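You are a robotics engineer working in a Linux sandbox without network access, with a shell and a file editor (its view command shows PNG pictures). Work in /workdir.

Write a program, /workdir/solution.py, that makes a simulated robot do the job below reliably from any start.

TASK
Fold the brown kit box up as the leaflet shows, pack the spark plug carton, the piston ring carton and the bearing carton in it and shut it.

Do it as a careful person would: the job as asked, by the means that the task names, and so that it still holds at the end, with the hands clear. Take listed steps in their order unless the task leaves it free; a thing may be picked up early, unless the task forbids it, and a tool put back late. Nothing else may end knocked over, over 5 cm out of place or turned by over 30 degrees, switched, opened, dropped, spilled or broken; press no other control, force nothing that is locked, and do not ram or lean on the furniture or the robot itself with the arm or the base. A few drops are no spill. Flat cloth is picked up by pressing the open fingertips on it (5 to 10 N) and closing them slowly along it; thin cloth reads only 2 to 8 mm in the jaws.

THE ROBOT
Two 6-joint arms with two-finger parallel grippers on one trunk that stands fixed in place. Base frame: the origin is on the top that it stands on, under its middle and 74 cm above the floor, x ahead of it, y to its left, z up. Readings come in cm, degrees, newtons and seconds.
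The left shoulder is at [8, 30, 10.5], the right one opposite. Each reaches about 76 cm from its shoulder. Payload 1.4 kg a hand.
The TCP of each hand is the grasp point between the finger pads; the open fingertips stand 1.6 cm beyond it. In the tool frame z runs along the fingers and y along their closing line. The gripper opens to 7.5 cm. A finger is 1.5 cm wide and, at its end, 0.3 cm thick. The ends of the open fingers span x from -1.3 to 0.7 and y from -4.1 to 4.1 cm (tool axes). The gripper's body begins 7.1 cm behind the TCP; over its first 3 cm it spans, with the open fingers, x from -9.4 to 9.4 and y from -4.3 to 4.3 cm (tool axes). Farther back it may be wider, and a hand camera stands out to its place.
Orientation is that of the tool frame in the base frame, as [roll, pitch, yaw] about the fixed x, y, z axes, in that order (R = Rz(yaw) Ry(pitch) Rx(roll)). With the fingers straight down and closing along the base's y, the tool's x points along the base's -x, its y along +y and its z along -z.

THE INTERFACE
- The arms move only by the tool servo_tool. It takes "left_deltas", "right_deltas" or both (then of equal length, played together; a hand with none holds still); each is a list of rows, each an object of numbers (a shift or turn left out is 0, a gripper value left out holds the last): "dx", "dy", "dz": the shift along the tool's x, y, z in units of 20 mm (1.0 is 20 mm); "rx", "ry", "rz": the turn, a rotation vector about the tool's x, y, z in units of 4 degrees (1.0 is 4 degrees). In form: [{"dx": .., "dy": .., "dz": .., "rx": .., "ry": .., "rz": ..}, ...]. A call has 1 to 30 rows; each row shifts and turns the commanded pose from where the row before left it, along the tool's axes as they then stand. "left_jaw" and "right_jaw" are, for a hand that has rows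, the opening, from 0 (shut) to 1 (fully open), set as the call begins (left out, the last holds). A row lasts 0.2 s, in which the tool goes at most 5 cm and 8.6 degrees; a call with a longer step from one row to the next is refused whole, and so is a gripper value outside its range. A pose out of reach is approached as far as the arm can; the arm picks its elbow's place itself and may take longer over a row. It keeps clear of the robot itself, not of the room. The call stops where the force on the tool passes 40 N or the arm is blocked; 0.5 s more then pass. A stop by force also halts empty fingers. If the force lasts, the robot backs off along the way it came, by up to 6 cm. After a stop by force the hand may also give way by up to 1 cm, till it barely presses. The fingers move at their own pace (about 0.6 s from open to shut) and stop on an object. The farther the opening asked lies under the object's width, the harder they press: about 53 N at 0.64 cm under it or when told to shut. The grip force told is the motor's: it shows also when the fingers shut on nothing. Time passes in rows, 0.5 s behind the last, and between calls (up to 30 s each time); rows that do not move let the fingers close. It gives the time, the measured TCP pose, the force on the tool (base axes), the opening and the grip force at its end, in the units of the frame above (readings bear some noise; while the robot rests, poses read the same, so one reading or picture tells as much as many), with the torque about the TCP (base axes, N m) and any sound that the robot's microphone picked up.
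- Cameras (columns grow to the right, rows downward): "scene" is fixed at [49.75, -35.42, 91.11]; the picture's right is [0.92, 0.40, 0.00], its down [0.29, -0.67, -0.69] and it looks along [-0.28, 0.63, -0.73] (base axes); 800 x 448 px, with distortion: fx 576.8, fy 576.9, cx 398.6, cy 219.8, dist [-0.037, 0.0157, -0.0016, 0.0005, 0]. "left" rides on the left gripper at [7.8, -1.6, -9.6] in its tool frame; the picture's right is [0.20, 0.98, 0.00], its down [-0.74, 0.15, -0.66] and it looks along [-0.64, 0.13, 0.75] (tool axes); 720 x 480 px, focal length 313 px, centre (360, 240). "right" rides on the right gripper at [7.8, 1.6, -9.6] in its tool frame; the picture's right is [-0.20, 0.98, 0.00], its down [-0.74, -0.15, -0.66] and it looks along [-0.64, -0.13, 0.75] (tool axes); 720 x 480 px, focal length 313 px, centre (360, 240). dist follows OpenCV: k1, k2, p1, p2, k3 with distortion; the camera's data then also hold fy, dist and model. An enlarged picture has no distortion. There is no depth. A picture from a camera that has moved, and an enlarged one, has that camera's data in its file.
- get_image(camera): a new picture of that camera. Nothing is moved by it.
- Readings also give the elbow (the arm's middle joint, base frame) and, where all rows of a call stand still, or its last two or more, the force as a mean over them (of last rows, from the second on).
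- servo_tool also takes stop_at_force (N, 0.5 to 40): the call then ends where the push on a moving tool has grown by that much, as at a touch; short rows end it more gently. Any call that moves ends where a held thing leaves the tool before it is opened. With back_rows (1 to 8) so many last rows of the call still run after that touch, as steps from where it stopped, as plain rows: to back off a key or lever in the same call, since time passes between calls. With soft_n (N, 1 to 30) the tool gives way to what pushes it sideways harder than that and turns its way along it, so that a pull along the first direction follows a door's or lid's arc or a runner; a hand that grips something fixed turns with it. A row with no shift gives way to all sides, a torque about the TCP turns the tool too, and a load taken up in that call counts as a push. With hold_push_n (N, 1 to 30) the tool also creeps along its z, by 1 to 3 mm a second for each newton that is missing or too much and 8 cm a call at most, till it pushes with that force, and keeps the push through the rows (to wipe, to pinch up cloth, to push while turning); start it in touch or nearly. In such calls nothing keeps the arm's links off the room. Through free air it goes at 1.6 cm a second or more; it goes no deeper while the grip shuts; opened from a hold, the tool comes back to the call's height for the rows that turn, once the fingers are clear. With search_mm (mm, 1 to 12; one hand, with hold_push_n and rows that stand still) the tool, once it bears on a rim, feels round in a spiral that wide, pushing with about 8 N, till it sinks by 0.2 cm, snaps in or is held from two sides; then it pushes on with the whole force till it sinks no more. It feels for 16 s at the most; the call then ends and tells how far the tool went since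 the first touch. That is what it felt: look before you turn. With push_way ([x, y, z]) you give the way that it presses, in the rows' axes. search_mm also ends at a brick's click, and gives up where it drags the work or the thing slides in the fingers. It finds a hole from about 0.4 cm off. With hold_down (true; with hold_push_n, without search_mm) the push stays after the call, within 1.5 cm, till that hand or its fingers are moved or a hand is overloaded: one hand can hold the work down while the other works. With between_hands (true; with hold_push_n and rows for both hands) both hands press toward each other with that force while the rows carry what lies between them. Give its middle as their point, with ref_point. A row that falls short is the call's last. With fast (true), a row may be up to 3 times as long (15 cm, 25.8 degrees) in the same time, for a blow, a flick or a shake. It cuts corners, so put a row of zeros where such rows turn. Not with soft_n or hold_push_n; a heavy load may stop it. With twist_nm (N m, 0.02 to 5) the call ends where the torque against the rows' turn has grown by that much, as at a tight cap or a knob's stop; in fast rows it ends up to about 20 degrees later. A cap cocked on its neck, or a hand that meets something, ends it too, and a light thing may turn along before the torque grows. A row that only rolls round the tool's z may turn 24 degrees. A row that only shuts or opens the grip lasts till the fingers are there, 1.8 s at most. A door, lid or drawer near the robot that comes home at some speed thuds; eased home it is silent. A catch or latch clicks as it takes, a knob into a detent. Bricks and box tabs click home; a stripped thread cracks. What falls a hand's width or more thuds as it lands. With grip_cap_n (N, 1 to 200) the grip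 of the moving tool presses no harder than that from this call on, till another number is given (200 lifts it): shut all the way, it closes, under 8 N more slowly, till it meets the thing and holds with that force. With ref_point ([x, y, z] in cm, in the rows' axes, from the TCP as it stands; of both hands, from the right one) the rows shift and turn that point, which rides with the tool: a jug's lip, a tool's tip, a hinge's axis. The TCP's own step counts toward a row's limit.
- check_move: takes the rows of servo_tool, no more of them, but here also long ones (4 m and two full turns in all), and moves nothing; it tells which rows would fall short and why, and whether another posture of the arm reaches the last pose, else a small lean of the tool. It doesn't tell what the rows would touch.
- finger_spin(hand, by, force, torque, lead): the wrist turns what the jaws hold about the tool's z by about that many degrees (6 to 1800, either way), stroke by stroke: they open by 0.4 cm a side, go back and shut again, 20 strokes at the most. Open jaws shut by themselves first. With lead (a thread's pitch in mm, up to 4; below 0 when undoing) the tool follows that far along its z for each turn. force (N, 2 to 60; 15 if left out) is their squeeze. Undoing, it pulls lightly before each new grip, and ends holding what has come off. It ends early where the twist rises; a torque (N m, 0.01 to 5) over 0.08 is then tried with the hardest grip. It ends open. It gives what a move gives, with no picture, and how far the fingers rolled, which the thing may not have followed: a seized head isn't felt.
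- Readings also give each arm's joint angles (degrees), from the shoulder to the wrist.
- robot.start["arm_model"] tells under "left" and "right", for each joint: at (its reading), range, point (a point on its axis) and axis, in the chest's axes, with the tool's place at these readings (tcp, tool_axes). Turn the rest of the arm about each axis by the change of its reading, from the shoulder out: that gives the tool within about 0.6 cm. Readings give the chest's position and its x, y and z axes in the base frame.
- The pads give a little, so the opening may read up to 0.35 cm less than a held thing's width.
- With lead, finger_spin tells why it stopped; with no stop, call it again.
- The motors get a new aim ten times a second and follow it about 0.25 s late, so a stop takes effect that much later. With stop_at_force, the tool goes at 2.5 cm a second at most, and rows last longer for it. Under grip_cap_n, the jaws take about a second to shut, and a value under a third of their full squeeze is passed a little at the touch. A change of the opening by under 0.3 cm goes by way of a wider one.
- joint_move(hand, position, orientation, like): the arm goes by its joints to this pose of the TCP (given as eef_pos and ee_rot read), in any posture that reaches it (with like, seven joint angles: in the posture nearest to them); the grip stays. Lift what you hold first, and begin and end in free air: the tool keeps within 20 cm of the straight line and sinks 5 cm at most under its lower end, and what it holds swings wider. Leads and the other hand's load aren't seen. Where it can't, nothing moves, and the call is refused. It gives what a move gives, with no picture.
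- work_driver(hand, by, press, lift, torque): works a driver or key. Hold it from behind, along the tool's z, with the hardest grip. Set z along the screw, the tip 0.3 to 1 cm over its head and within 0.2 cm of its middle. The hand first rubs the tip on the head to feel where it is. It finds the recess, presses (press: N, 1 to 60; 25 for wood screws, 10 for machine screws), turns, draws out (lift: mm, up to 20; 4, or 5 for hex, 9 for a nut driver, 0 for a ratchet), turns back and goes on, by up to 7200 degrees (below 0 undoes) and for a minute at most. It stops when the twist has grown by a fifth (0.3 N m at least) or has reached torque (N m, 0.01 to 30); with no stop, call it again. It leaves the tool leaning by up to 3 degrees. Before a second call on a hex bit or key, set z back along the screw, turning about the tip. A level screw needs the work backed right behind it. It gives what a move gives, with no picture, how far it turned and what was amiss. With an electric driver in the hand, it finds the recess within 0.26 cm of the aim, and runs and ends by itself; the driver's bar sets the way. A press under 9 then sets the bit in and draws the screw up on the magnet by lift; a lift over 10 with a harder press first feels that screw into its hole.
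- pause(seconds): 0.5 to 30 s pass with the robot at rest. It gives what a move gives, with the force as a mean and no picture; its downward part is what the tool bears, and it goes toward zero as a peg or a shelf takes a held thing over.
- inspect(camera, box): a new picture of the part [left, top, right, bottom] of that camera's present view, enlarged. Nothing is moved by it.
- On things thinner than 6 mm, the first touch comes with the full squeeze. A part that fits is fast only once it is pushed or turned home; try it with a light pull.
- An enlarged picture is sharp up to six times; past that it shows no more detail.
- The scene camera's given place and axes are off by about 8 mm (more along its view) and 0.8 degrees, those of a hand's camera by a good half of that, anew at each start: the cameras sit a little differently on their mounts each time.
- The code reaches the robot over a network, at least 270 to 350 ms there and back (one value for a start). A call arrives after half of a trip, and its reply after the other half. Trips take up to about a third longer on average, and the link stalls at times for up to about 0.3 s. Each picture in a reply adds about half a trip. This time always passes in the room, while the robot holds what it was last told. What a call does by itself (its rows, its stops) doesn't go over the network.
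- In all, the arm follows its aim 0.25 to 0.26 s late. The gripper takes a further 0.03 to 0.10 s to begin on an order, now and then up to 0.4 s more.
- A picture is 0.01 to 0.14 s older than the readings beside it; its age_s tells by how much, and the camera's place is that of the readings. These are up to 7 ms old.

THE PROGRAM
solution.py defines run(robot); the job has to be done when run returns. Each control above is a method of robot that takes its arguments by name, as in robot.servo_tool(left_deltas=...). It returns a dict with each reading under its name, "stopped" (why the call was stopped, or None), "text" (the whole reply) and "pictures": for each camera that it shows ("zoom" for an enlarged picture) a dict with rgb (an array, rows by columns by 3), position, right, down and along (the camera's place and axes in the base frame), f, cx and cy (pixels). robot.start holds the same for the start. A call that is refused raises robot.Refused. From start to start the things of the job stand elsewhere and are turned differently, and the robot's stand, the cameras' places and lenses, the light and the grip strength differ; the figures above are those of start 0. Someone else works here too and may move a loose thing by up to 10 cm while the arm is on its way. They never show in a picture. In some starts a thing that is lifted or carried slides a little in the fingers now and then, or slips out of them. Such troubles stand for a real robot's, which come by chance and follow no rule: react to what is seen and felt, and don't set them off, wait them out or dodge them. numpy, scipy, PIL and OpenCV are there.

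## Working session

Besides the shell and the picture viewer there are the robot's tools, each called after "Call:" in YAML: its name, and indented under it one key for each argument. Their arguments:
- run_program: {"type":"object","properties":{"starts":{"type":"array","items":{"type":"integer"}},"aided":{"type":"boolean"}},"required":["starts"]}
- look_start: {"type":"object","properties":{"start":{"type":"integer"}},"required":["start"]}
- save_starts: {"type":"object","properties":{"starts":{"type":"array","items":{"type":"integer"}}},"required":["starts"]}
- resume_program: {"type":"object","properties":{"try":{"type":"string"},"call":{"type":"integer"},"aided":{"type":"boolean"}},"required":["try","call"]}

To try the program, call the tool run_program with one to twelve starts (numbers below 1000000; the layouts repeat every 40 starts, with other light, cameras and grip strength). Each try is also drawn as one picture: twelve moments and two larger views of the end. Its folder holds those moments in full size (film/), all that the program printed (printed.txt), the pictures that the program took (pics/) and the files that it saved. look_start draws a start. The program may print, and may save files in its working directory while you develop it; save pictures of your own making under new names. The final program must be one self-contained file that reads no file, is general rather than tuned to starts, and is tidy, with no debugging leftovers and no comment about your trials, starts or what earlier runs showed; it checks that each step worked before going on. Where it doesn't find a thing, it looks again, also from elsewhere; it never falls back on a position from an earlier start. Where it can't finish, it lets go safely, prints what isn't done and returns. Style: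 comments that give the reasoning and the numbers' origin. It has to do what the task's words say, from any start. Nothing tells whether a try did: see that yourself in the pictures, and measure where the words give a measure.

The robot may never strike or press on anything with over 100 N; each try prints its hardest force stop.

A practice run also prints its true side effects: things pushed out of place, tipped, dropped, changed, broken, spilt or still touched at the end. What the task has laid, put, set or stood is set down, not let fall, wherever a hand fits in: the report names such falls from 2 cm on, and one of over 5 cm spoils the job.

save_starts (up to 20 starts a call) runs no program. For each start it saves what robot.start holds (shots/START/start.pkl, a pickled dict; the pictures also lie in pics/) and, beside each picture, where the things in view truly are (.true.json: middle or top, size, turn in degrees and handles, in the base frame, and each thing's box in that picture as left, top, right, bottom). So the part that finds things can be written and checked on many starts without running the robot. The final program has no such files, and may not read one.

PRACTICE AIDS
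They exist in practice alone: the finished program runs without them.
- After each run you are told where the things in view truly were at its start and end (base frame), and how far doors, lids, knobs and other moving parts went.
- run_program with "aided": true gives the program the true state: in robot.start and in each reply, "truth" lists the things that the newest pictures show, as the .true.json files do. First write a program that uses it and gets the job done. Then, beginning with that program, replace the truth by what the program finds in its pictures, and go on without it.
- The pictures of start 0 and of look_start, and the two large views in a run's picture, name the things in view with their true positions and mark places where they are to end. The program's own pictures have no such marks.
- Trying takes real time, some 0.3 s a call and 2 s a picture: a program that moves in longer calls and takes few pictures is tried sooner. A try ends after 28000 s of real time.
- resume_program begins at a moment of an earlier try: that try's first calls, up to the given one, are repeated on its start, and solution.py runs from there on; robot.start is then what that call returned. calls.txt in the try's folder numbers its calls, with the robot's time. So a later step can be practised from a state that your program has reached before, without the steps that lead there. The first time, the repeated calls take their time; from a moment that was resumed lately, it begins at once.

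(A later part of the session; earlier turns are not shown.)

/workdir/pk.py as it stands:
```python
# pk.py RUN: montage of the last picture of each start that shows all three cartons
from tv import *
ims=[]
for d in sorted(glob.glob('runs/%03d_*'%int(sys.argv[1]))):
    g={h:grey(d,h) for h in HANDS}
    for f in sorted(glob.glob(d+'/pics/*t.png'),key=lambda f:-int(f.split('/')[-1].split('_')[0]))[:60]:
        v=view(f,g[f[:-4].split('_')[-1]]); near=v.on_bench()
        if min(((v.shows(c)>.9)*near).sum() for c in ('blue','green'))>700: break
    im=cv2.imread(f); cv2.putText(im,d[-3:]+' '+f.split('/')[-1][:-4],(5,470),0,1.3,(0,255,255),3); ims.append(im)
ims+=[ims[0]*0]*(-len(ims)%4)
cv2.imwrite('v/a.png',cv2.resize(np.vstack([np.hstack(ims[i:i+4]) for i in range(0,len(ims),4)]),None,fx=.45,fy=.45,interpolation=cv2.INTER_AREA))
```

Call:
run_program:
  starts: [161,163,165,168,169,170,172,173,175,176,177,178]

```text
start 161: the program ran to its end; ended at 1907 s after 724 calls; force stops 0; side effects: none; picture: runs/064_start161/film.png
truly, at the start (base frame, cm): brown kit box middle [16.3, -6.7, 0.2], turned 103.0 degrees; spark plug carton middle [27.7, 22.8, 1.5], turned -151.0 degrees; brown kit box inside top [16.1, -6.8, 0.3], turned 103.0 degrees; piston ring carton middle [24.0, 29.7, 1.3], turned -151.0 degrees; bearing carton middle [19.9, 37.0, 1.4], turned -151.0 degrees; spares tray middle [23.8, 30.0, 0.5], turned -151.0 degrees; brown kit box left front ear middle [28.3, -16.0, 0.2], turned to -0.0 degrees (shut 90.0, open 0.0); brown kit box left side middle [19.0, -18.2, 0.2], turned to -0.0 degrees (shut 90.0, open 0.0); brown kit box inner wall middle [31.3, -3.1, 0.2], turned to -0.0 degrees (shut 90.0, open 0.0);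 brown kit box right front ear middle [22.7, 7.0, 0.2], turned to -0.0 degrees (shut 90.0, open 0.0); brown kit box wall top middle [28.5, -3.8, 0.2], turned to -0.0 degrees (shut 90.0, open 0.0); brown kit box front wall middle [25.6, -4.5, 0.2], turned to -0.0 degrees (shut 90.0, open 0.0); brown kit box left back ear middle [9.8, -20.4, 0.2], turned to 0.0 degrees (shut 90.0, open 0.0); brown kit box right side middle [13.5, 4.8, 0.2], turned to -0.0 degrees (shut 90.0, open 0.0); brown kit box back wall middle [6.9, -9.0, 0.2], turned to -0.0 degrees (shut 90.0, open 0.0); brown kit box left lid wing middle [0.3, -21.5, 0.2], turned to 0.0 degrees (shut 90.0, open 0.0)
truly, at the end (base frame, cm): brown kit box middle [30.1, 1.3, 0.2], turned -164.0 degrees; spares tray middle [23.1, 29.3, 0.5], turned -149.0 degrees; brown kit box wall top middle [28.2, 7.6, 5.5], turned to 90.7 degrees (shut 90.0, open 0.0); brown kit box front wall middle [28.2, 7.9, 2.8], turned to 89.5 degrees (shut 90.0, open 0.0); brown kit box lid flap middle [28.5, 6.8, 2.7], turned to 85.1 degrees (shut 90.0, open 0.0); brown kit box back wall middle [32.0, -5.5, 2.8], turned to 87.8 degrees (shut 90.0, open 0.0); brown kit box left side middle [38.8, 3.8, 2.8], turned to 91.4 degrees (shut 90.0, open 0.0); brown kit box lid middle [30.3, 0.6, 5.2], turned to 94.7 degrees (shut 90.0, open 0.0); brown kit box right side middle [21.4, -1.3, 2.8], turned to 91.3 degrees (shut 90.0, open 0.0)
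truly, parts that move: brown kit box left front ear turns from 90 (shut) to 0 (open) degrees: -0 at the start, -43.3 to 161.2 on the way, 89.6 at the end; brown kit box left side turns from 90 (shut) to 0 (open) degrees: -0 at the start, -0 to 152.2 on the way, 91.4 at the end; brown kit box inner wall turns from 90 (shut) to 0 (open) degrees: -0 at the start, -0.2 to 109.9 on the way, 88.5 at the end; brown kit box right front ear turns from 90 (shut) to 0 (open) degrees: -0 at the start, -50.6 to 160.2 on the way, 89.6 at the end; brown kit box wall top turns from 90 (shut) to 0 (open) degrees: -0 at the start, -0 to 104.1 on the way, 90.7 at the end; brown kit box front wall turns from 90 (shut) to 0 (open) degrees: -0 at the start, -0.2 to 90.6 on the way, 89.5 at the end; brown kit box left back ear turns from 90 (shut) to 0 (open) degrees: 0 at the start, -43.6 to 164.9 on the way, 90.8 at the end; brown kit box right side turns from 90 (shut) to 0 (open) degrees: -0 at the start, -0 to 154.1 on the way, 91.3 at the end

start 163: the program ran to its end; ended at 1909 s after 752 calls; force stops 0; side effects: none; picture: runs/064_start163/film.png
truly, at the start (base frame, cm): brown kit box middle [21.0, -16.5, 0.2], turned 85.0 degrees; spark plug carton middle [20.4, 11.2, 1.5], turned 97.0 degrees; brown kit box inside top [20.9, -16.5, 0.3], turned 85.0 degrees; piston ring carton middle [28.2, 12.1, 1.3], turned 97.0 degrees; bearing carton middle [36.5, 13.1, 1.4], turned 97.0 degrees; brown kit box left front ear middle [29.5, -29.1, 0.2], turned to -0.0 degrees (shut 90.0, open 0.0); brown kit box inner wall middle [36.5, -17.9, 0.2], turned to -0.0 degrees (shut 90.0, open 0.0); brown kit box wall top middle [33.6, -17.6, 0.2], turned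 to -0.0 degrees (shut 90.0, open 0.0); brown kit box front wall middle [30.6, -17.4, 0.2], turned to -0.0 degrees (shut 90.0, open 0.0); brown kit box left side middle [20.0, -28.3, 0.2], turned to -0.0 degrees (shut 90.0, open 0.0); spares tray middle [28.6, 12.2, 0.5], turned 97.0 degrees; brown kit box left back ear middle [10.5, -27.4, 0.2], turned to 0.0 degrees (shut 90.0, open 0.0); brown kit box right side middle [22.1, -4.8, 0.2], turned to -0.0 degrees (shut 90.0, open 0.0); brown kit box back wall middle [11.5, -15.7, 0.2], turned to -0.0 degrees (shut 90.0, open 0.0); brown kit box right back ear middle [12.6, -3.9, 0.2], turned to 0.0 degrees (shut 90.0, open 0.0); brown kit box left lid wing middle [1.2, -25.5, 0.2], turned to 0.0 degrees (shut 90.0, open 0.0)
truly, at the end (base frame, cm): brown kit box middle [30.6, -7.4, 0.2], turned -165.0 degrees; brown kit box back wall middle [32.4, -14.1, 2.8], turned to 87.8 degrees (shut 90.0, open 0.0); spares tray middle [28.5, 12.5, 0.5], turned 96.0 degrees; brown kit box lid middle [30.8, -8.0, 5.2], turned to 94.1 degrees (shut 90.0, open 0.0); brown kit box left side middle [39.4, -4.9, 2.8], turned to 90.0 degrees (shut 90.0, open 0.0); brown kit box wall top middle [28.8, -1.0, 5.5], turned to 89.1 degrees (shut 90.0, open 0.0); brown kit box inner wall middle [28.9, -1.4, 2.9], turned to 90.1 degrees (shut 90.0, open 0.0); brown kit box front wall middle [28.8, -0.7, 2.8], turned to 89.5 degrees (shut 90.0, open 0.0)
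truly, parts that move: brown kit box left front ear turns from 90 (shut) to 0 (open) degrees: -0 at the start, -47.5 to 166.7 on the way, 89.6 at the end; brown kit box inner wall turns from 90 (shut) to 0 (open) degrees: -0 at the start, -0.2 to 110.8 on the way, 90.1 at the end; brown kit box wall top turns from 90 (shut) to 0 (open) degrees: -0 at the start, -1.9 to 97 on the way, 89.1 at the end; brown kit box front wall turns from 90 (shut) to 0 (open) degrees: -0 at the start, -0.2 to 90.7 on the way, 89.5 at the end; brown kit box left side turns from 90 (shut) to 0 (open) degrees: -0 at the start, -0 to 153.3 on the way, 90 at the end; brown kit box left back ear turns from 90 (shut) to 0 (open) degrees: 0 at the start, -47.9 to 167.2 on the way, 90.3 at the end; brown kit box right side turns from 90 (shut) to 0 (open) degrees: -0 at the start, -0 to 152.2 on the way, 91.3 at the end; brown kit box back wall turns from 90 (shut) to 0 (open) degrees: -0 at the start, -0.9 to 90.6 on the way, 87.8 at the end

start 165: the program ran to its end; ended at 1996 s after 796 calls; force stops 0; side effects: none; picture: runs/064_start165/film.png
truly, at the start (base frame, cm): brown kit box middle [15.1, 3.7, 0.2], turned -75.0 degrees; spark plug carton middle [20.7, -19.9, 1.5], turned 87.0 degrees; brown kit box inside top [15.3, 3.7, 0.3], turned -75.0 degrees; piston ring carton middle [28.5, -20.4, 1.3], turned 87.0 degrees; bearing carton middle [36.8, -20.8, 1.4], turned 87.0 degrees; brown kit box left lid wing middle [30.5, 19.0, 0.2], turned to 0.0 degrees (shut 90.0, open 0.0); spares tray middle [28.9, -20.4, 0.5], turned 87.0 degrees; blue work shorts middle [56.6, -30.1, 3.4], its own corners (two of the hem, then the upper outer ends) [[61.2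, -31.1, 0.1], [60.3, -18.2, 0.1], [49.9, -18.3, 0.5], [47.3, -33.1, 0.2]], the middle of its top edge [54.6, -22.5, 0.1], 18% lying open; brown kit box lid flap middle [41.4, 10.9, 0.2], turned to 0.0 degrees (shut 90.0, open 0.0); brown kit box lid middle [33.1, 8.6, 0.2], turned to -0.0 degrees (shut 90.0, open 0.0); brown kit box left back ear middle [21.1, 17.6, 0.2], turned to 0.0 degrees (shut 90.0, open 0.0); red work t-shirt middle [56.8, 49.7, 4.4], its own corners (two of the hem, then the upper outer ends) [[66.2, 50.5, 0.4], [55.8, 47.8, 0.2], [64.9, 62.6, 1.2], [63.7, 43.8, 0.1]], the middle of its top edge [45.8, 52.9, 0.4], 12% lying open; box folding leaflet middle [59.2, 9.7, 13.3], turned -92.0 degrees; brown kit box right back ear middle [27.4, -5.2, 0.2], turned to 0.0 degrees (shut 90.0, open 0.0); brown kit box back wall middle [24.4, 6.2, 0.2], turned to -0.0 degrees (shut 90.0, open 0.0); brown kit box right lid wing middle [36.2, -1.6, 0.2], turned to 0.0 degrees (shut 90.0, open 0.0)
truly, at the end (base frame, cm): brown kit box middle [30.1, -0.2, 0.2], turned -13.0 degrees; spares tray middle [28.7, -20.3, 0.5], turned 88.0 degrees; blue work shorts middle [56.6, -30.1, 3.4], its own corners (two of the hem, then the upper outer ends) [[61.2, -31.1, 0.1], [60.3, -18.2, 0.1], [49.9, -18.3, 0.5], [47.3, -33.1, 0.2]], the middle of its top edge [54.6, -22.5, 0.1], 18% lying open; red work t-shirt middle [56.8, 49.7, 4.4], its own corners (two of the hem, then the upper outer ends) [[66.2, 50.5, 0.4], [55.8, 47.8, 0.2], [64.9, 62.6, 1.2], [63.7, 43.8, 0.1]], the middle of its top edge [45.8, 52.9, 0.4], 12% lying open; brown kit box wall top middle [28.7, -6.6, 5.5], turned to 88.7 degrees (shut 90.0, open 0.0); brown kit box front wall middle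 [28.6, -7.0, 2.8], turned to 89.5 degrees (shut 90.0, open 0.0); brown kit box inner wall middle [28.8, -6.3, 2.9], turned to 90.5 degrees (shut 90.0, open 0.0); brown kit box back wall middle [31.7, 6.6, 2.8], turned to 87.7 degrees (shut 90.0, open 0.0); brown kit box lid flap middle [28.9, -5.8, 2.8], turned to 85.7 degrees (shut 90.0, open 0.0); brown kit box right side middle [39.1, -2.3, 2.8], turned to 89.7 degrees (shut 90.0, open 0.0); brown kit box right lid wing middle [38.6, -1.7, 3.3], turned to 92.6 degrees (shut 90.0, open 0.0); brown kit box lid middle [30.3, 0.5, 5.2], turned to 94.1 degrees (shut 90.0, open 0.0); box folding leaflet middle [59.2, 9.7, 13.3], turned -92.0 degrees; brown kit box left lid wing middle [21.8, 2.2, 3.3], turned to 91.7 degrees (shut 90.0, open 0.0); brown kit box left side middle [21.3, 1.8, 2.8], turned to 91.4 degrees (shut 90.0, open 0.0)
truly, parts that move: brown kit box left lid wing turns from 90 (shut) to 0 (open) degrees: 0 at the start, 0 to 156.1 on the way, 91.7 at the end; brown kit box lid flap turns from 90 (shut) to 0 (open) degrees: 0 at the start, 0 to 116 on the way, 85.7 at the end; brown kit box lid turns from 90 (shut) to 0 (open) degrees: -0 at the start, -1.5 to 94.1 on the way, 94.1 at the end; brown kit box left back ear turns from 90 (shut) to 0 (open) degrees: 0 at the start, -47.4 to 162.3 on the way, 89.8 at the end; brown kit box right back ear turns from 90 (shut) to 0 (open) degrees: 0 at the start, -44.5 to 161.2 on the way, 89.5 at the end; brown kit box back wall turns from 90 (shut) to 0 (open) degrees: -0 at the start, -1.3 to 90.5 on the way, 87.7 at the end; brown kit box right lid wing turns from 90 (shut) to 0 (open) degrees: 0 at the start, 0 to 158 on the way, 92.6 at the end; brown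 kit box left side turns from 90 (shut) to 0 (open) degrees: -0 at the start, -0 to 153.2 on the way, 91.4 at the end

start 168: the program ran to its end; ended at 1999 s after 800 calls; force stops 2, the hardest at 40 N; side effects: none; picture: runs/064_start168/film.png
truly, at the start (base frame, cm): brown kit box middle [18.8, 13.1, 0.2], turned -59.0 degrees; spark plug carton middle [15.8, -13.0, 1.5], turned 87.0 degrees; piston ring carton middle [23.6, -13.4, 1.3], turned 87.0 degrees; bearing carton middle [32.0, -13.8, 1.4], turned 87.0 degrees; brown kit box lid flap middle [42.1, 27.1, 0.2], turned to 0.0 degrees (shut 90.0, open 0.0); brown kit box lid middle [34.8, 22.7, 0.2], turned to -0.0 degrees (shut 90.0, open 0.0); brown kit box left lid wing middle [29.5, 32.0, 0.2], turned to 0.0 degrees (shut 90.0, open 0.0); brown kit box right lid wing middle [40.5, 13.7, 0.2], turned to 0.0 degrees (shut 90.0, open 0.0); box folding leaflet middle [58.9, 21.3, 13.3], turned -83.0 degrees; brown kit box back wall middle [27.0, 18.0, 0.2], turned to -0.0 degrees (shut 90.0, open 0.0); blue work shorts middle [56.6, -20.1, 3.4], its own corners (two of the hem, then the upper outer ends) [[61.2, -21.1, 0.1], [60.3, -8.2, 0.1], [49.9, -8.3, 0.5], [47.3, -23.1, 0.2]], the middle of its top edge [54.6, -12.5, 0.1], 18% lying open; brown kit box left back ear middle [20.9, 28.1, 0.2], turned to 0.0 degrees (shut 90.0, open 0.0); brown kit box right back ear middle [33.0, 7.9, 0.2], turned to 0.0 degrees (shut 90.0, open 0.0); spares tray middle [24.0, -13.5, 0.5], turned 87.0 degrees; brown kit box left side middle [12.7, 23.2, 0.2], turned to -0.0 degrees (shut 90.0, open 0.0); brown kit box right side middle [24.8, 3.0, 0.2], turned to -0.0 degrees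 (shut 90.0, open 0.0)
truly, at the end (base frame, cm): brown kit box inside top [31.4, 5.6, 0.3], turned -13.0 degrees; brown kit box back wall middle [33.0, 12.3, 2.8], turned to 87.8 degrees (shut 90.0, open 0.0); spares tray middle [24.0, -13.1, 0.5], turned 87.0 degrees; box folding leaflet middle [58.9, 21.3, 13.3], turned -83.0 degrees; blue work shorts middle [56.6, -20.1, 3.4], its own corners (two of the hem, then the upper outer ends) [[61.2, -21.1, 0.1], [60.3, -8.2, 0.1], [49.9, -8.3, 0.5], [47.3, -23.1, 0.2]], the middle of its top edge [54.6, -12.5, 0.1], 18% lying open; brown kit box lid middle [31.5, 6.1, 5.2], turned to 94.2 degrees (shut 90.0, open 0.0); brown kit box left lid wing middle [23.0, 7.9, 3.2], turned to 91.8 degrees (shut 90.0, open 0.0); brown kit box left side middle [22.5, 7.6, 2.8], turned to 91.4 degrees (shut 90.0, open 0.0); brown kit box right side middle [40.2, 3.3, 2.8], turned to 89.9 degrees (shut 90.0, open 0.0); red work t-shirt middle [56.8, 59.7, 4.4], its own corners (two of the hem, then the upper outer ends) [[66.2, 60.5, 0.4], [55.8, 57.8, 0.2], [64.9, 72.6, 1.2], [63.7, 53.8, 0.1]], the middle of its top edge [45.8, 62.9, 0.4], 12% lying open; brown kit box wall top middle [29.8, -1.0, 5.5], turned to 90.1 degrees (shut 90.0, open 0.0); brown kit box front wall middle [29.7, -1.3, 2.8], turned to 89.5 degrees (shut 90.0, open 0.0); brown kit box inner wall middle [29.9, -0.6, 2.8], turned to 89.1 degrees (shut 90.0, open 0.0); brown kit box lid flap middle [30.0, -0.2, 2.8], turned to 85.5 degrees (shut 90.0, open 0.0)
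truly, parts that move: brown kit box lid flap turns from 90 (shut) to 0 (open) degrees: 0 at the start, 0 to 115.8 on the way, 85.5 at the end; brown kit box lid turns from 90 (shut) to 0 (open) degrees: -0 at the start, -1.5 to 94.3 on the way, 94.2 at the end; brown kit box left lid wing turns from 90 (shut) to 0 (open) degrees: 0 at the start, 0 to 156.1 on the way, 91.8 at the end; brown kit box right lid wing turns from 90 (shut) to 0 (open) degrees: 0 at the start, 0 to 158.8 on the way, 92.7 at the end; brown kit box back wall turns from 90 (shut) to 0 (open) degrees: -0 at the start, -1 to 90.5 on the way, 87.8 at the end; brown kit box left back ear turns from 90 (shut) to 0 (open) degrees: 0 at the start, -46.4 to 159.1 on the way, 90.5 at the end; brown kit box right back ear turns from 90 (shut) to 0 (open) degrees: 0 at the start, -44.7 to 172 on the way, 90.6 at the end; brown kit box left side turns from 90 (shut) to 0 (open) degrees: -0 at the start, -0 to 152.9 on the way, 91.4 at the end
Backing off: stopped in row 11 (right hand): the force on the tool passed its limit at 40 N (the readings are from after the stop); the commanded pose is now the measured one
Backing off: stopped in row 3 (right hand): the force on the tool passed its limit at 40 N (the readings are from after the stop); the commanded pose is now the measured one
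Backing off: the box is no longer where it was

start 169: the program ran to its end; ended at 1835 s after 735 calls; force stops 1, the hardest at 40 N; side effects: none; picture: runs/064_start169/film.png
truly, at the start (base frame, cm): brown kit box middle [20.2, -5.4, 0.2], turned 58.0 degrees; spark plug carton middle [35.2, 19.0, 1.5], turned -90.0 degrees; brown kit box inside top [20.0, -5.3, 0.3], turned 58.0 degrees; piston ring carton middle [27.4, 19.0, 1.3], turned -90.0 degrees; bearing carton middle [19.0, 19.1, 1.4], turned -90.0 degrees; spares tray middle [27.0, 19.0, 0.5], turned -90.0 degrees; brown kit box inner wall middle [33.4, -13.5, 0.2], turned to -0.0 degrees (shut 90.0, open 0.0); brown kit box wall top middle [30.9, -12.0, 0.2], turned to -0.0 degrees (shut 90.0, open 0.0); brown kit box left front ear middle [22.1, -20.4, 0.2], turned to -0.0 degrees (shut 90.0, open 0.0); brown kit box front wall middle [28.3, -10.4, 0.2], turned to -0.0 degrees (shut 90.0, open 0.0); brown kit box right side middle [26.4, 4.7, 0.2], turned to -0.0 degrees (shut 90.0, open 0.0); brown kit box left side middle [14.0, -15.4, 0.2], turned to -0.0 degrees (shut 90.0, open 0.0); brown kit box right front ear middle [34.5, -0.3, 0.2], turned to -0.0 degrees (shut 90.0, open 0.0); brown kit box left back ear middle [5.9, -10.4, 0.2], turned to 0.0 degrees (shut 90.0, open 0.0); brown kit box back wall middle [12.0, -0.4, 0.2], turned to -0.0 degrees (shut 90.0, open 0.0); brown kit box lid middle [4.3, 4.4, 0.2], turned to -0.0 degrees (shut 90.0, open 0.0)
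truly, at the end (base frame, cm): brown kit box middle [29.9, -2.6, 0.2], turned -166.0 degrees; spares tray middle [27.3, 18.7, 0.5], turned -90.0 degrees; brown kit box back wall middle [31.6, -9.4, 2.8], turned to 87.7 degrees (shut 90.0, open 0.0); brown kit box wall top middle [28.3, 3.9, 5.5], turned to 88.0 degrees (shut 90.0, open 0.0); brown kit box lid middle [30.1, -3.2, 5.3], turned to 93.9 degrees (shut 90.0, open 0.0); brown kit box front wall middle [28.3, 4.2, 2.8], turned to 89.5 degrees (shut 90.0, open 0.0); brown kit box inner wall middle [28.4, 3.5, 2.9], turned to 91.3 degrees (shut 90.0, open 0.0); brown kit box left side middle [38.8, -0.4, 2.8], turned to 89.6 degrees (shut 90.0, open 0.0)
truly, parts that move: brown kit box inner wall turns from 90 (shut) to 0 (open) degrees: -0 at the start, -0 to 109.5 on the way, 91.3 at the end; brown kit box wall top turns from 90 (shut) to 0 (open) degrees: -0 at the start, -0.9 to 101.9 on the way, 88 at the end; brown kit box left front ear turns from 90 (shut) to 0 (open) degrees: -0 at the start, -41.6 to 166.4 on the way, 89.6 at the end; brown kit box front wall turns from 90 (shut) to 0 (open) degrees: -0 at the start, -0.4 to 90.7 on the way, 89.5 at the end; brown kit box right side turns from 90 (shut) to 0 (open) degrees: -0 at the start, -0 to 151.4 on the way, 91.3 at the end; brown kit box left side turns from 90 (shut) to 0 (open) degrees: -0 at the start, -0 to 151.8 on the way, 89.6 at the end; brown kit box right front ear turns from 90 (shut) to 0 (open) degrees: -0 at the start, -39.9 to 160.8 on the way, 89.6 at the end; brown kit box left back ear turns from 90 (shut) to 0 (open) degrees: 0 at the start, -42 to 163.5 on the way, 89.5 at the end
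Backing off: stopped in row 14 (left hand): the force on the tool passed its limit at 40 N (the readings are from after the stop); the commanded pose is now the measured one
Backing off: stopped in row 10 (left hand): the arm was blocked; the commanded pose is now the measured one

start 170: the program ran to its end; ended at 2016 s after 812 calls; force stops 0; side effects: none; picture: runs/064_start170/film.png
truly, at the start (base frame, cm): brown kit box middle [16.9, 7.7, 0.2], turned -88.0 degrees; spark plug carton middle [32.9, -30.2, 1.5], turned -130.0 degrees; brown kit box inside top [17.0, 7.7, 0.3], turned -88.0 degrees; piston ring carton middle [26.9, -25.2, 1.3], turned -130.0 degrees; bearing carton middle [20.5, -19.8, 1.4], turned -130.0 degrees; brown kit box left lid wing middle [35.5, 18.9, 0.2], turned to 0.0 degrees (shut 90.0, open 0.0); spares tray middle [26.6, -24.9, 0.5], turned -130.0 degrees; blue work shorts middle [56.6, -30.1, 3.4], its own corners (two of the hem, then the upper outer ends) [[61.2, -31.1, 0.1], [60.3, -18.2, 0.1], [49.9, -18.3, 0.5], [47.3, -33.1, 0.2]], the middle of its top edge [54.6, -22.5, 0.1], 18% lying open; brown kit box left back ear middle [26.0, 19.7, 0.2], turned to 0.0 degrees (shut 90.0, open 0.0); brown kit box lid flap middle [44.1, 8.5, 0.2], turned to 0.0 degrees (shut 90.0, open 0.0); brown kit box lid middle [35.5, 8.2, 0.2], turned to -0.0 degrees (shut 90.0, open 0.0); red work t-shirt middle [56.8, 49.7, 4.4], its own corners (two of the hem, then the upper outer ends) [[66.2, 50.5, 0.4], [55.8, 47.8, 0.2], [64.9, 62.6, 1.2], [63.7, 43.8, 0.1]], the middle of its top edge [45.8, 52.9, 0.4], 12% lying open; box folding leaflet middle [59.9, 10.5, 13.3], turned -86.0 degrees; brown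 kit box back wall middle [26.4, 8.0, 0.2], turned to -0.0 degrees (shut 90.0, open 0.0); brown kit box left side middle [16.5, 19.5, 0.2], turned to -0.0 degrees (shut 90.0, open 0.0); brown kit box right lid wing middle [36.1, -2.4, 0.2], turned to 0.0 degrees (shut 90.0, open 0.0)
truly, at the end (base frame, cm): brown kit box middle [30.8, 0.1, 0.2], turned -15.0 degrees; brown kit box inside top [30.9, 0.3, 0.3], turned -15.0 degrees; spares tray middle [26.4, -25.5, 0.5], turned -129.0 degrees; blue work shorts middle [56.6, -30.1, 3.4], its own corners (two of the hem, then the upper outer ends) [[61.2, -31.1, 0.1], [60.3, -18.2, 0.1], [49.9, -18.3, 0.5], [47.3, -33.1, 0.2]], the middle of its top edge [54.6, -22.5, 0.1], 18% lying open; red work t-shirt middle [56.8, 49.7, 4.4], its own corners (two of the hem, then the upper outer ends) [[66.2, 50.5, 0.4], [55.8, 47.8, 0.2], [64.9, 62.6, 1.2], [63.7, 43.8, 0.1]], the middle of its top edge [45.8, 52.9, 0.4], 12% lying open; brown kit box back wall middle [32.7, 6.9, 2.8], turned to 87.8 degrees (shut 90.0, open 0.0); brown kit box wall top middle [29.1, -6.3, 5.5], turned to 88.0 degrees (shut 90.0, open 0.0); brown kit box front wall middle [29.0, -6.6, 2.8], turned to 89.5 degrees (shut 90.0, open 0.0); brown kit box inner wall middle [29.2, -5.9, 2.9], turned to 91.2 degrees (shut 90.0, open 0.0); brown kit box lid flap middle [29.3, -5.5, 2.7], turned to 84.9 degrees (shut 90.0, open 0.0); box folding leaflet middle [59.9, 10.5, 13.3], turned -86.0 degrees; brown kit box lid middle [31.0, 0.8, 5.2], turned to 94.8 degrees (shut 90.0, open 0.0); brown kit box left lid wing middle [22.6, 2.8, 3.2], turned to 91.6 degrees (shut 90.0, open 0.0); brown kit box right side middle [39.7, -2.3, 2.8], turned to 89.8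 degrees (shut 90.0, open 0.0); brown kit box left side middle [22.1, 2.5, 2.8], turned to 91.4 degrees (shut 90.0, open 0.0)
truly, parts that move: brown kit box left lid wing turns from 90 (shut) to 0 (open) degrees: 0 at the start, 0 to 156 on the way, 91.6 at the end; brown kit box left back ear turns from 90 (shut) to 0 (open) degrees: 0 at the start, -50 to 161.3 on the way, 90 at the end; brown kit box lid flap turns from 90 (shut) to 0 (open) degrees: 0 at the start, 0 to 115.1 on the way, 84.9 at the end; brown kit box lid turns from 90 (shut) to 0 (open) degrees: -0 at the start, -1.4 to 94.9 on the way, 94.8 at the end; brown kit box back wall turns from 90 (shut) to 0 (open) degrees: -0 at the start, -1.7 to 90.6 on the way, 87.8 at the end; brown kit box left side turns from 90 (shut) to 0 (open) degrees: -0 at the start, -0 to 153.9 on the way, 91.4 at the end; brown kit box right lid wing turns from 90 (shut) to 0 (open) degrees: 0 at the start, 0 to 158.3 on the way, 92.9 at the end; brown kit box left front ear turns from 90 (shut) to 0 (open) degrees: -0 at the start, -49.7 to 165.7 on the way, 89.6 at the end
Backing off: the box is no longer where it was

start 172: the program ran to its end; ended at 1961 s after 763 calls; force stops 0; side effects: none; picture: runs/064_start172/film.png
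truly, at the start (base frame, cm): brown kit box middle [25.1, -19.9, 0.2], turned 105.0 degrees; spark plug carton middle [21.0, 11.6, 1.5], turned 104.0 degrees; brown kit box inside top [24.9, -19.9, 0.3], turned 105.0 degrees; piston ring carton middle [28.6, 13.5, 1.3], turned 104.0 degrees; bearing carton middle [36.7, 15.5, 1.4], turned 104.0 degrees; brown kit box left front ear middle [37.3, -28.8, 0.2], turned to -0.0 degrees (shut 90.0, open 0.0); brown kit box left side middle [28.1, -31.3, 0.2], turned to -0.0 degrees (shut 90.0, open 0.0); brown kit box wall top middle [37.2, -16.7, 0.2], turned to -0.0 degrees (shut 90.0, open 0.0); brown kit box front wall middle [34.3, -17.4, 0.2], turned to -0.0 degrees (shut 90.0, open 0.0); brown kit box inner wall middle [40.0, -15.9, 0.2], turned to -0.0 degrees (shut 90.0, open 0.0); spares tray middle [29.0, 13.6, 0.5], turned 104.0 degrees; brown kit box left back ear middle [18.9, -33.7, 0.2], turned to 0.0 degrees (shut 90.0, open 0.0); brown kit box right front ear middle [31.2, -6.0, 0.2], turned to -0.0 degrees (shut 90.0, open 0.0); brown kit box back wall middle [15.8, -22.3, 0.2], turned to -0.0 degrees (shut 90.0, open 0.0); brown kit box right side middle [22.0, -8.4, 0.2], turned to -0.0 degrees (shut 90.0, open 0.0); brown kit box left lid wing middle [9.5, -35.0, 0.2], turned to 0.0 degrees (shut 90.0, open 0.0)
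truly, at the end (base frame, cm): brown kit box back wall middle [34.3, -13.1, 2.8], turned to 87.7 degrees (shut 90.0, open 0.0); spares tray middle [29.1, 13.0, 0.5], turned 104.0 degrees; brown kit box lid middle [32.6, -7.0, 5.2], turned to 94.2 degrees (shut 90.0, open 0.0); brown kit box right side middle [23.7, -8.7, 2.8], turned to 91.3 degrees (shut 90.0, open 0.0); brown kit box left side middle [41.3, -3.9, 2.8], turned to 89.7 degrees (shut 90.0, open 0.0); brown kit box wall top middle [30.7, 0.1, 5.4], turned to 91.4 degrees (shut 90.0, open 0.0); brown kit box inner wall middle [30.8, -0.3, 2.8], turned to 87.8 degrees (shut 90.0, open 0.0); brown kit box front wall middle [30.6, 0.4, 2.8], turned to 89.5 degrees (shut 90.0, open 0.0)
truly, parts that move: brown kit box left front ear turns from 90 (shut) to 0 (open) degrees: -0 at the start, -41.7 to 165.3 on the way, 89.6 at the end; brown kit box left side turns from 90 (shut) to 0 (open) degrees: -0 at the start, -0 to 151.8 on the way, 89.7 at the end; brown kit box wall top turns from 90 (shut) to 0 (open) degrees: -0 at the start, -0 to 106.2 on the way, 91.4 at the end; brown kit box front wall turns from 90 (shut) to 0 (open) degrees: -0 at the start, -0.3 to 90.7 on the way, 89.5 at the end; brown kit box inner wall turns from 90 (shut) to 0 (open) degrees: -0 at the start, -0.3 to 109.4 on the way, 87.8 at the end; brown kit box left back ear turns from 90 (shut) to 0 (open) degrees: 0 at the start, -42.1 to 171.1 on the way, 89.5 at the end; brown kit box right front ear turns from 90 (shut) to 0 (open) degrees: -0 at the start, -49.1 to 169.7 on the way, 89.6 at the end; brown kit box back wall turns from 90 (shut) to 0 (open) degrees: -0 at the start, -0.9 to 90.5 on the way, 87.7 at the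 end

start 173: the program ran to its end; ended at 1923 s after 767 calls; force stops 0; side effects: none; picture: runs/064_start173/film.png
truly, at the start (base frame, cm): brown kit box middle [21.8, -7.0, 0.2], turned 92.0 degrees; spark plug carton middle [30.6, 37.3, 1.5], turned 4.0 degrees; brown kit box inside top [21.7, -7.0, 0.3], turned 92.0 degrees; piston ring carton middle [31.1, 29.6, 1.3], turned 4.0 degrees; bearing carton middle [31.7, 21.2, 1.4], turned 4.0 degrees; spares tray middle [31.2, 29.2, 0.5], turned 4.0 degrees; brown kit box left front ear middle [31.7, -18.5, 0.2], turned to -0.0 degrees (shut 90.0, open 0.0); brown kit box left side middle [22.2, -18.8, 0.2], turned to -0.0 degrees (shut 90.0, open 0.0); brown kit box inner wall middle [37.3, -6.5, 0.2], turned to -0.0 degrees (shut 90.0, open 0.0); brown kit box wall top middle [34.4, -6.6, 0.2], turned to -0.0 degrees (shut 90.0, open 0.0); brown kit box front wall middle [31.4, -6.7, 0.2], turned to -0.0 degrees (shut 90.0, open 0.0); brown kit box left back ear middle [12.7, -19.1, 0.2], turned to 0.0 degrees (shut 90.0, open 0.0); brown kit box back wall middle [12.3, -7.3, 0.2], turned to -0.0 degrees (shut 90.0, open 0.0); brown kit box left lid wing middle [3.2, -18.3, 0.2], turned to 0.0 degrees (shut 90.0, open 0.0); brown kit box lid middle [3.2, -7.6, 0.2], turned to -0.0 degrees (shut 90.0, open 0.0)
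truly, at the end (base frame, cm): brown kit box middle [28.7, -13.4, 0.2], turned -6.0 degrees; spares tray middle [30.8, 30.0, 0.5], turned 6.0 degrees; brown kit box wall top middle [28.0, -19.9, 5.5], turned to 83.4 degrees (shut 90.0, open 0.0); brown kit box front wall middle [28.0, -20.2, 2.8], turned to 89.5 degrees (shut 90.0, open 0.0); brown kit box inner wall middle [28.0, -19.5, 2.9], turned to 95.7 degrees (shut 90.0, open 0.0); brown kit box right side middle [37.8, -14.3, 2.8], turned to 89.8 degrees (shut 90.0, open 0.0); brown kit box right lid wing middle [37.3, -13.7, 3.1], turned to 92.9 degrees (shut 90.0, open 0.0); brown kit box lid middle [28.7, -12.7, 5.1], turned to 95.1 degrees (shut 90.0, open 0.0); brown kit box left side middle [19.6, -12.4, 2.8], turned to 91.4 degrees (shut 90.0, open 0.0); brown kit box back wall middle [29.4, -6.4, 2.8], turned to 87.8 degrees (shut 90.0, open 0.0)
truly, parts that move: brown kit box left front ear turns from 90 (shut) to 0 (open) degrees: -0 at the start, -41.8 to 161.1 on the way, 89.6 at the end; brown kit box left side turns from 90 (shut) to 0 (open) degrees: -0 at the start, -0 to 151.8 on the way, 91.4 at the end; brown kit box inner wall turns from 90 (shut) to 0 (open) degrees: -0 at the start, -0.1 to 109.6 on the way, 95.7 at the end; brown kit box wall top turns from 90 (shut) to 0 (open) degrees: -0 at the start, -1.4 to 97 on the way, 83.4 at the end; brown kit box front wall turns from 90 (shut) to 0 (open) degrees: -0 at the start, -0.2 to 90.7 on the way, 89.5 at the end; brown kit box left back ear turns from 90 (shut) to 0 (open) degrees: 0 at the start, -42.2 to 157.9 on the way, 90.1 at the end; brown kit box back wall turns from 90 (shut) to 0 (open) degrees: -0 at the start, -1.1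 to 90.5 on the way, 87.8 at the end; brown kit box left lid wing turns from 90 (shut) to 0 (open) degrees: 0 at the start, 0 to 156.1 on the way, 91.7 at the end

start 175: the program ran to its end; ended at 1891 s after 742 calls; force stops 0; side effects: none; picture: runs/064_start175/film.png
truly, at the start (base frame, cm): brown kit box middle [27.0, -10.2, 0.2], turned 138.0 degrees; spark plug carton middle [29.8, 34.4, 1.5], turned 13.0 degrees; brown kit box inside top [26.8, -10.3, 0.3], turned 138.0 degrees; piston ring carton middle [31.6, 26.9, 1.3], turned 13.0 degrees; bearing carton middle [33.6, 18.7, 1.4], turned 13.0 degrees; spares tray middle [31.7, 26.5, 0.5], turned 13.0 degrees; brown kit box left back ear middle [29.3, -25.2, 0.2], turned to 0.0 degrees (shut 90.0, open 0.0); brown kit box left side middle [35.7, -18.2, 0.2], turned to -0.0 degrees (shut 90.0, open 0.0); brown kit box left lid wing middle [22.1, -31.4, 0.2], turned to 0.0 degrees (shut 90.0, open 0.0); brown kit box left front ear middle [42.1, -11.1, 0.2], turned to -0.0 degrees (shut 90.0, open 0.0); brown kit box back wall middle [20.5, -17.3, 0.2], turned to -0.0 degrees (shut 90.0, open 0.0); brown kit box lid middle [14.4, -24.0, 0.2], turned to 0.0 degrees (shut 90.0, open 0.0); brown kit box front wall middle [33.4, -3.1, 0.2], turned to -0.0 degrees (shut 90.0, open 0.0); brown kit box inner wall middle [37.4, 1.3, 0.2], turned to 0.0 degrees (shut 90.0, open 0.0); brown kit box wall top middle [35.4, -0.9, 0.2], turned to -0.0 degrees (shut 90.0, open 0.0); brown kit box lid flap middle [8.7, -30.4, 0.2], turned to 0.0 degrees (shut 90.0, open 0.0)
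truly, at the end (base frame, cm): brown kit box inside top [29.8, -1.2, 0.3], turned -163.0 degrees; spares tray middle [31.6, 26.1, 0.5], turned 15.0 degrees; brown kit box back wall middle [31.8, -7.8, 2.8], turned to 87.8 degrees (shut 90.0, open 0.0); brown kit box wall top middle [27.9, 5.2, 5.5], turned to 87.8 degrees (shut 90.0, open 0.0); brown kit box front wall middle [27.8, 5.5, 2.8], turned to 89.5 degrees (shut 90.0, open 0.0); brown kit box lid flap middle [28.1, 4.4, 2.6], turned to 84.6 degrees (shut 90.0, open 0.0); brown kit box lid middle [30.0, -1.8, 5.1], turned to 95.1 degrees (shut 90.0, open 0.0); brown kit box right side middle [21.1, -3.7, 2.8], turned to 91.3 degrees (shut 90.0, open 0.0); brown kit box left side middle [38.5, 1.6, 2.8], turned to 89.8 degrees (shut 90.0, open 0.0); brown kit box left lid wing middle [38.2, 0.9, 3.1], turned to 92.1 degrees (shut 90.0, open 0.0)
truly, parts that move: brown kit box left back ear turns from 90 (shut) to 0 (open) degrees: 0 at the start, -43.6 to 166.6 on the way, 89.5 at the end; brown kit box left side turns from 90 (shut) to 0 (open) degrees: -0 at the start, -0 to 152.2 on the way, 89.8 at the end; brown kit box left lid wing turns from 90 (shut) to 0 (open) degrees: 0 at the start, 0 to 158 on the way, 92.1 at the end; brown kit box left front ear turns from 90 (shut) to 0 (open) degrees: -0 at the start, -43.2 to 163.7 on the way, 89.6 at the end; brown kit box back wall turns from 90 (shut) to 0 (open) degrees: -0 at the start, -0.9 to 90.5 on the way, 87.8 at the end; brown kit box lid turns from 90 (shut) to 0 (open) degrees: 0 at the start, -1.6 to 95.1 on the way, 95.1 at the end; brown kit box front wall turns from 90 (shut) to 0 (open) degrees: -0 at the start, -0.3 to 90.7 on the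 way, 89.5 at the end; brown kit box inner wall turns from 90 (shut) to 0 (open) degrees: 0 at the start, -0.4 to 109.6 on the way, 91.4 at the end

start 176: the program ran to its end; ended at 1919 s after 757 calls; force stops 0; side effects: none; picture: runs/064_start176/film.png
truly, at the start (base frame, cm): brown kit box middle [21.6, -19.7, 0.2], turned 95.0 degrees; spark plug carton middle [9.4, 12.7, 1.5], turned 96.0 degrees; brown kit box inside top [21.4, -19.7, 0.3], turned 95.0 degrees; piston ring carton middle [17.2, 13.5, 1.3], turned 96.0 degrees; bearing carton middle [25.5, 14.5, 1.4], turned 96.0 degrees; brown kit box left front ear middle [32.1, -30.6, 0.2], turned to -0.0 degrees (shut 90.0, open 0.0); brown kit box inner wall middle [37.0, -18.3, 0.2], turned to -0.0 degrees (shut 90.0, open 0.0); brown kit box wall top middle [34.1, -18.6, 0.2], turned to -0.0 degrees (shut 90.0, open 0.0); brown kit box front wall middle [31.1, -18.8, 0.2], turned to -0.0 degrees (shut 90.0, open 0.0); brown kit box left side middle [22.7, -31.5, 0.2], turned to -0.0 degrees (shut 90.0, open 0.0); brown kit box right front ear middle [30.0, -7.1, 0.2], turned to -0.0 degrees (shut 90.0, open 0.0); brown kit box left back ear middle [13.2, -32.3, 0.2], turned to 0.0 degrees (shut 90.0, open 0.0); spares tray middle [17.6, 13.6, 0.5], turned 96.0 degrees; brown kit box right side middle [20.5, -7.9, 0.2], turned to -0.0 degrees (shut 90.0, open 0.0); brown kit box back wall middle [12.0, -20.6, 0.2], turned to -0.0 degrees (shut 90.0, open 0.0); brown kit box right back ear middle [11.0, -8.8, 0.2], turned to 0.0 degrees (shut 90.0, open 0.0)
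truly, at the end (base frame, cm): brown kit box middle [29.7, -5.0, 0.2], turned -162.0 degrees; brown kit box back wall middle [31.9, -11.6, 2.8], turned to 87.8 degrees (shut 90.0, open 0.0); spares tray middle [18.1, 14.4, 0.5], turned 97.0 degrees; brown kit box lid middle [29.9, -5.6, 5.1], turned to 95.1 degrees (shut 90.0, open 0.0); brown kit box right side middle [21.1, -7.8, 2.8], turned to 91.3 degrees (shut 90.0, open 0.0); brown kit box left lid wing middle [38.1, -2.8, 3.1], turned to 92.7 degrees (shut 90.0, open 0.0); brown kit box wall top middle [27.7, 1.3, 5.5], turned to 85.7 degrees (shut 90.0, open 0.0); brown kit box front wall middle [27.6, 1.6, 2.8], turned to 89.5 degrees (shut 90.0, open 0.0); brown kit box left side middle [38.4, -2.2, 2.8], turned to 89.9 degrees (shut 90.0, open 0.0); brown kit box lid flap middle [28.0, 0.5, 2.6], turned to 84.5 degrees (shut 90.0, open 0.0)
truly, parts that move: brown kit box left front ear turns from 90 (shut) to 0 (open) degrees: -0 at the start, -44.1 to 163.5 on the way, 89.6 at the end; brown kit box inner wall turns from 90 (shut) to 0 (open) degrees: -0 at the start, -0.4 to 111.1 on the way, 93.6 at the end; brown kit box wall top turns from 90 (shut) to 0 (open) degrees: -0 at the start, -0.4 to 97.6 on the way, 85.7 at the end; brown kit box front wall turns from 90 (shut) to 0 (open) degrees: -0 at the start, -0.2 to 90.6 on the way, 89.5 at the end; brown kit box left side turns from 90 (shut) to 0 (open) degrees: -0 at the start, -0 to 152.4 on the way, 89.9 at the end; brown kit box right front ear turns from 90 (shut) to 0 (open) degrees: -0 at the start, -47.9 to 159 on the way, 89.6 at the end; brown kit box left back ear turns from 90 (shut) to 0 (open) degrees: 0 at the start, -44.5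 to 164.6 on the way, 89.7 at the end; brown kit box right side turns from 90 (shut) to 0 (open) degrees: -0 at the start, -0 to 153.4 on the way, 91.3 at the end
Backing off: the box is no longer where it was

start 177: the program ran to its end; ended at 1812 s after 726 calls; force stops 0; side effects: none; picture: runs/064_start177/film.png
truly, at the start (base frame, cm): brown kit box middle [21.4, -2.4, 0.2], turned -163.0 degrees; spark plug carton middle [35.0, 26.3, 1.5], turned -134.0 degrees; brown kit box inside top [21.5, -2.6, 0.3], turned -163.0 degrees; piston ring carton middle [29.4, 31.7, 1.3], turned -134.0 degrees; bearing carton middle [23.3, 37.6, 1.4], turned -134.0 degrees; spares tray middle [29.1, 32.0, 0.5], turned -134.0 degrees; brown kit box lid flap middle [29.2, -28.5, 0.2], turned to 0.0 degrees (shut 90.0, open 0.0); brown kit box left lid wing middle [37.1, -17.5, 0.2], turned to 0.0 degrees (shut 90.0, open 0.0); brown kit box lid middle [26.8, -20.3, 0.2], turned to 0.0 degrees (shut 90.0, open 0.0); brown kit box left front ear middle [30.0, 10.1, 0.2], turned to -0.0 degrees (shut 90.0, open 0.0); brown kit box left back ear middle [35.4, -8.1, 0.2], turned to 0.0 degrees (shut 90.0, open 0.0); brown kit box back wall middle [24.2, -11.6, 0.2], turned to -0.0 degrees (shut 90.0, open 0.0); brown kit box right lid wing middle [16.6, -23.6, 0.2], turned to 0.0 degrees (shut 90.0, open 0.0); brown kit box inner wall middle [17.0, 12.4, 0.2], turned to 0.0 degrees (shut 90.0, open 0.0); brown kit box left side middle [32.7, 1.0, 0.2], turned to -0.0 degrees (shut 90.0, open 0.0); brown kit box wall top middle [17.8, 9.6, 0.2], turned to -0.0 degrees (shut 90.0, open 0.0)
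truly, at the end (base frame, cm): spares tray middle [29.3, 31.8, 0.5], turned -133.0 degrees; brown kit box left side middle [37.2, 5.7, 2.8], turned to 89.9 degrees (shut 90.0, open 0.0); brown kit box left lid wing middle [36.8, 5.1, 3.2], turned to 93.1 degrees (shut 90.0, open 0.0); brown kit box back wall middle [30.5, -3.7, 2.8], turned to 87.8 degrees (shut 90.0, open 0.0); brown kit box lid middle [28.7, 2.3, 5.2], turned to 94.9 degrees (shut 90.0, open 0.0); brown kit box right side middle [19.8, 0.3, 2.8], turned to 91.3 degrees (shut 90.0, open 0.0)
truly, parts that move: brown kit box lid flap turns from 90 (shut) to 0 (open) degrees: 0 at the start, 0 to 114.9 on the way, 84.9 at the end; brown kit box left lid wing turns from 90 (shut) to 0 (open) degrees: 0 at the start, 0 to 158.6 on the way, 93.1 at the end; brown kit box lid turns from 90 (shut) to 0 (open) degrees: 0 at the start, -1.5 to 95.1 on the way, 94.9 at the end; brown kit box left front ear turns from 90 (shut) to 0 (open) degrees: -0 at the start, -46.6 to 165.7 on the way, 89.6 at the end; brown kit box left back ear turns from 90 (shut) to 0 (open) degrees: 0 at the start, -47 to 164.2 on the way, 89.8 at the end; brown kit box back wall turns from 90 (shut) to 0 (open) degrees: -0 at the start, -1 to 90.6 on the way, 87.8 at the end; brown kit box right lid wing turns from 90 (shut) to 0 (open) degrees: 0 at the start, 0 to 155.4 on the way, 91.3 at the end; brown kit box inner wall turns from 90 (shut) to 0 (open) degrees: 0 at the start, -0.1 to 110.1 on the way, 87 at the end

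start 178: the program ran to its end; ended at 1950 s after 743 calls; force stops 1, the hardest at 40 N; side effects: none; picture: runs/064_start178/film.png
truly, at the start (base frame, cm): brown kit box middle [21.5, -22.3, 0.2], turned 108.0 degrees; spark plug carton middle [30.8, 15.7, 1.5], turned -56.0 degrees; brown kit box inside top [21.4, -22.4, 0.3], turned 108.0 degrees; piston ring carton middle [24.3, 11.4, 1.3], turned -56.0 degrees; bearing carton middle [17.3, 6.7, 1.4], turned -56.0 degrees; brown kit box left front ear middle [34.2, -30.7, 0.2], turned to -0.0 degrees (shut 90.0, open 0.0); brown kit box inner wall middle [36.3, -17.6, 0.2], turned to -0.0 degrees (shut 90.0, open 0.0); brown kit box wall top middle [33.5, -18.5, 0.2], turned to -0.0 degrees (shut 90.0, open 0.0); brown kit box front wall middle [30.7, -19.4, 0.2], turned to -0.0 degrees (shut 90.0, open 0.0); brown kit box left side middle [25.1, -33.6, 0.2], turned to -0.0 degrees (shut 90.0, open 0.0); spares tray middle [23.9, 11.1, 0.5], turned -56.0 degrees; brown kit box left back ear middle [16.1, -36.4, 0.2], turned to 0.0 degrees (shut 90.0, open 0.0); brown kit box right front ear middle [27.0, -8.2, 0.2], turned to -0.0 degrees (shut 90.0, open 0.0); brown kit box back wall middle [12.4, -25.2, 0.2], turned to -0.0 degrees (shut 90.0, open 0.0); brown kit box right side middle [18.0, -11.0, 0.2], turned to -0.0 degrees (shut 90.0, open 0.0); brown kit box left lid wing middle [6.7, -38.2, 0.2], turned to 0.0 degrees (shut 90.0, open 0.0)
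truly, at the end (base frame, cm): brown kit box back wall middle [32.9, -17.3, 2.8], turned to 87.8 degrees (shut 90.0, open 0.0); brown kit box lid middle [31.2, -11.3, 5.2], turned to 94.4 degrees (shut 90.0, open 0.0); brown kit box right side middle [22.2, -13.1, 2.8], turned to 91.3 degrees (shut 90.0, open 0.0); spares tray middle [24.1, 11.4, 0.5], turned -56.0 degrees; brown kit box left side middle [39.8, -8.1, 2.8], turned to 89.9 degrees (shut 90.0, open 0.0); brown kit box wall top middle [29.1, -4.3, 5.5], turned to 87.0 degrees (shut 90.0, open 0.0); brown kit box inner wall middle [29.2, -4.6, 2.9], turned to 92.2 degrees (shut 90.0, open 0.0); brown kit box front wall middle [29.0, -3.9, 2.8], turned to 89.5 degrees (shut 90.0, open 0.0)
truly, parts that move: brown kit box left front ear turns from 90 (shut) to 0 (open) degrees: -0 at the start, -44.3 to 161.1 on the way, 89.6 at the end; brown kit box inner wall turns from 90 (shut) to 0 (open) degrees: -0 at the start, -0.1 to 110.5 on the way, 92.2 at the end; brown kit box wall top turns from 90 (shut) to 0 (open) degrees: -0 at the start, -0 to 97.6 on the way, 87 at the end; brown kit box front wall turns from 90 (shut) to 0 (open) degrees: -0 at the start, -0.2 to 90.7 on the way, 89.5 at the end; brown kit box left side turns from 90 (shut) to 0 (open) degrees: -0 at the start, -0 to 152.5 on the way, 89.9 at the end; brown kit box left back ear turns from 90 (shut) to 0 (open) degrees: 0 at the start, -44.7 to 166.9 on the way, 90.6 at the end; brown kit box right front ear turns from 90 (shut) to 0 (open) degrees: -0 at the start, -48.8 to 159.6 on the way, 89.6 at the end; brown kit box back wall turns from 90 (shut) to 0 (open) degrees: -0 at the start, -1 to 90.6 on the way, 87.8 at the end
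Backing off: the box is no longer where it was
Backing off: stopped in row 2 (right hand): the force on the tool passed its limit at 40 N (the readings are from after the stop); the commanded pose is now the measured one
```

```bash
cd /workdir; python3 pk.py 64; for s in 168 169 178; do echo == $s; grep -n -i -E "stop|block" runs/064_start$s/calls.txt | cut -c1-220; done; head -3 runs/064_start169/calls.txt | cut -c1-300; cat cl.py
```

```text
== 168
== 169
== 178
1 3.1 s servo_tool
2 3.5 s get_image
3 7.0 s servo_tool
import sys,pickle,glob,runpy,numpy as np,subprocess
def lib():
    subprocess.run(['/workdir/mk','','/dev/null','/tmp/lib_cl.py']);return runpy.run_path('/tmp/lib_cl.py')
def load(r,s):
    d=glob.glob(f'/workdir/runs/{int(r):03d}_*start{s}')[0];return d,pickle.load(open(d+'/log.pkl','rb'))
if __name__=='__main__':
    globals().update({k:v for k,v in lib().items() if not k.startswith('__') and k!='print'})
    for a in sys.argv[1:]:
        r,s,lo,hi=a.split(':')[:4];d,L=load(r,s);print(a);c0=L['call']
        for n in range(int(lo),int(hi)+1):
            e=L['log'][n-c0];p=L['log'][n-c0-1]
            if e['name']!='servo_tool': continue
            K=L['kept'][max([k for k in L['kept'] if k<n] or [min(L['kept'])])];F=np.linalg.inv(planar(*K['box'][0]))
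            for h in HANDS:
                R=e['read']
                if np.abs(np.subtract(R[h+'_eef_pos'],p['read'][h+'_eef_pos'])).max()<.02 and abs(R[h+'_opening']-p['read'][h+'_opening'])<.05 and np.linalg.norm(np.subtract(R[h+'_contact_force'],p['read'][h+'_contact_force']))<6: continue
                q=joints(pose(Rotation.from_euler('xyz',R[h+'_ee_rot'],degrees=True).as_matrix(),R[h+'_eef_pos']),h);T=F@true_pose(q,K['state'][ARM[h]],h);o=R[h+'_opening']
                print(' ',n,h[0],fm(apply(T,[(0,-o/2,TIP),(0,o/2,TIP)] if o>1 else (0,0,TIP)),2),'z',fm(T[:3,2],2),'o',o,'F',fm(F[:3,:3]@R[h+'_contact_force'],0),'T',fm(F[:3,:3]@R[h+'_ft_torque'],2),'g',round(R[h+'_grasp_force']),'q',fm(q,0))
```

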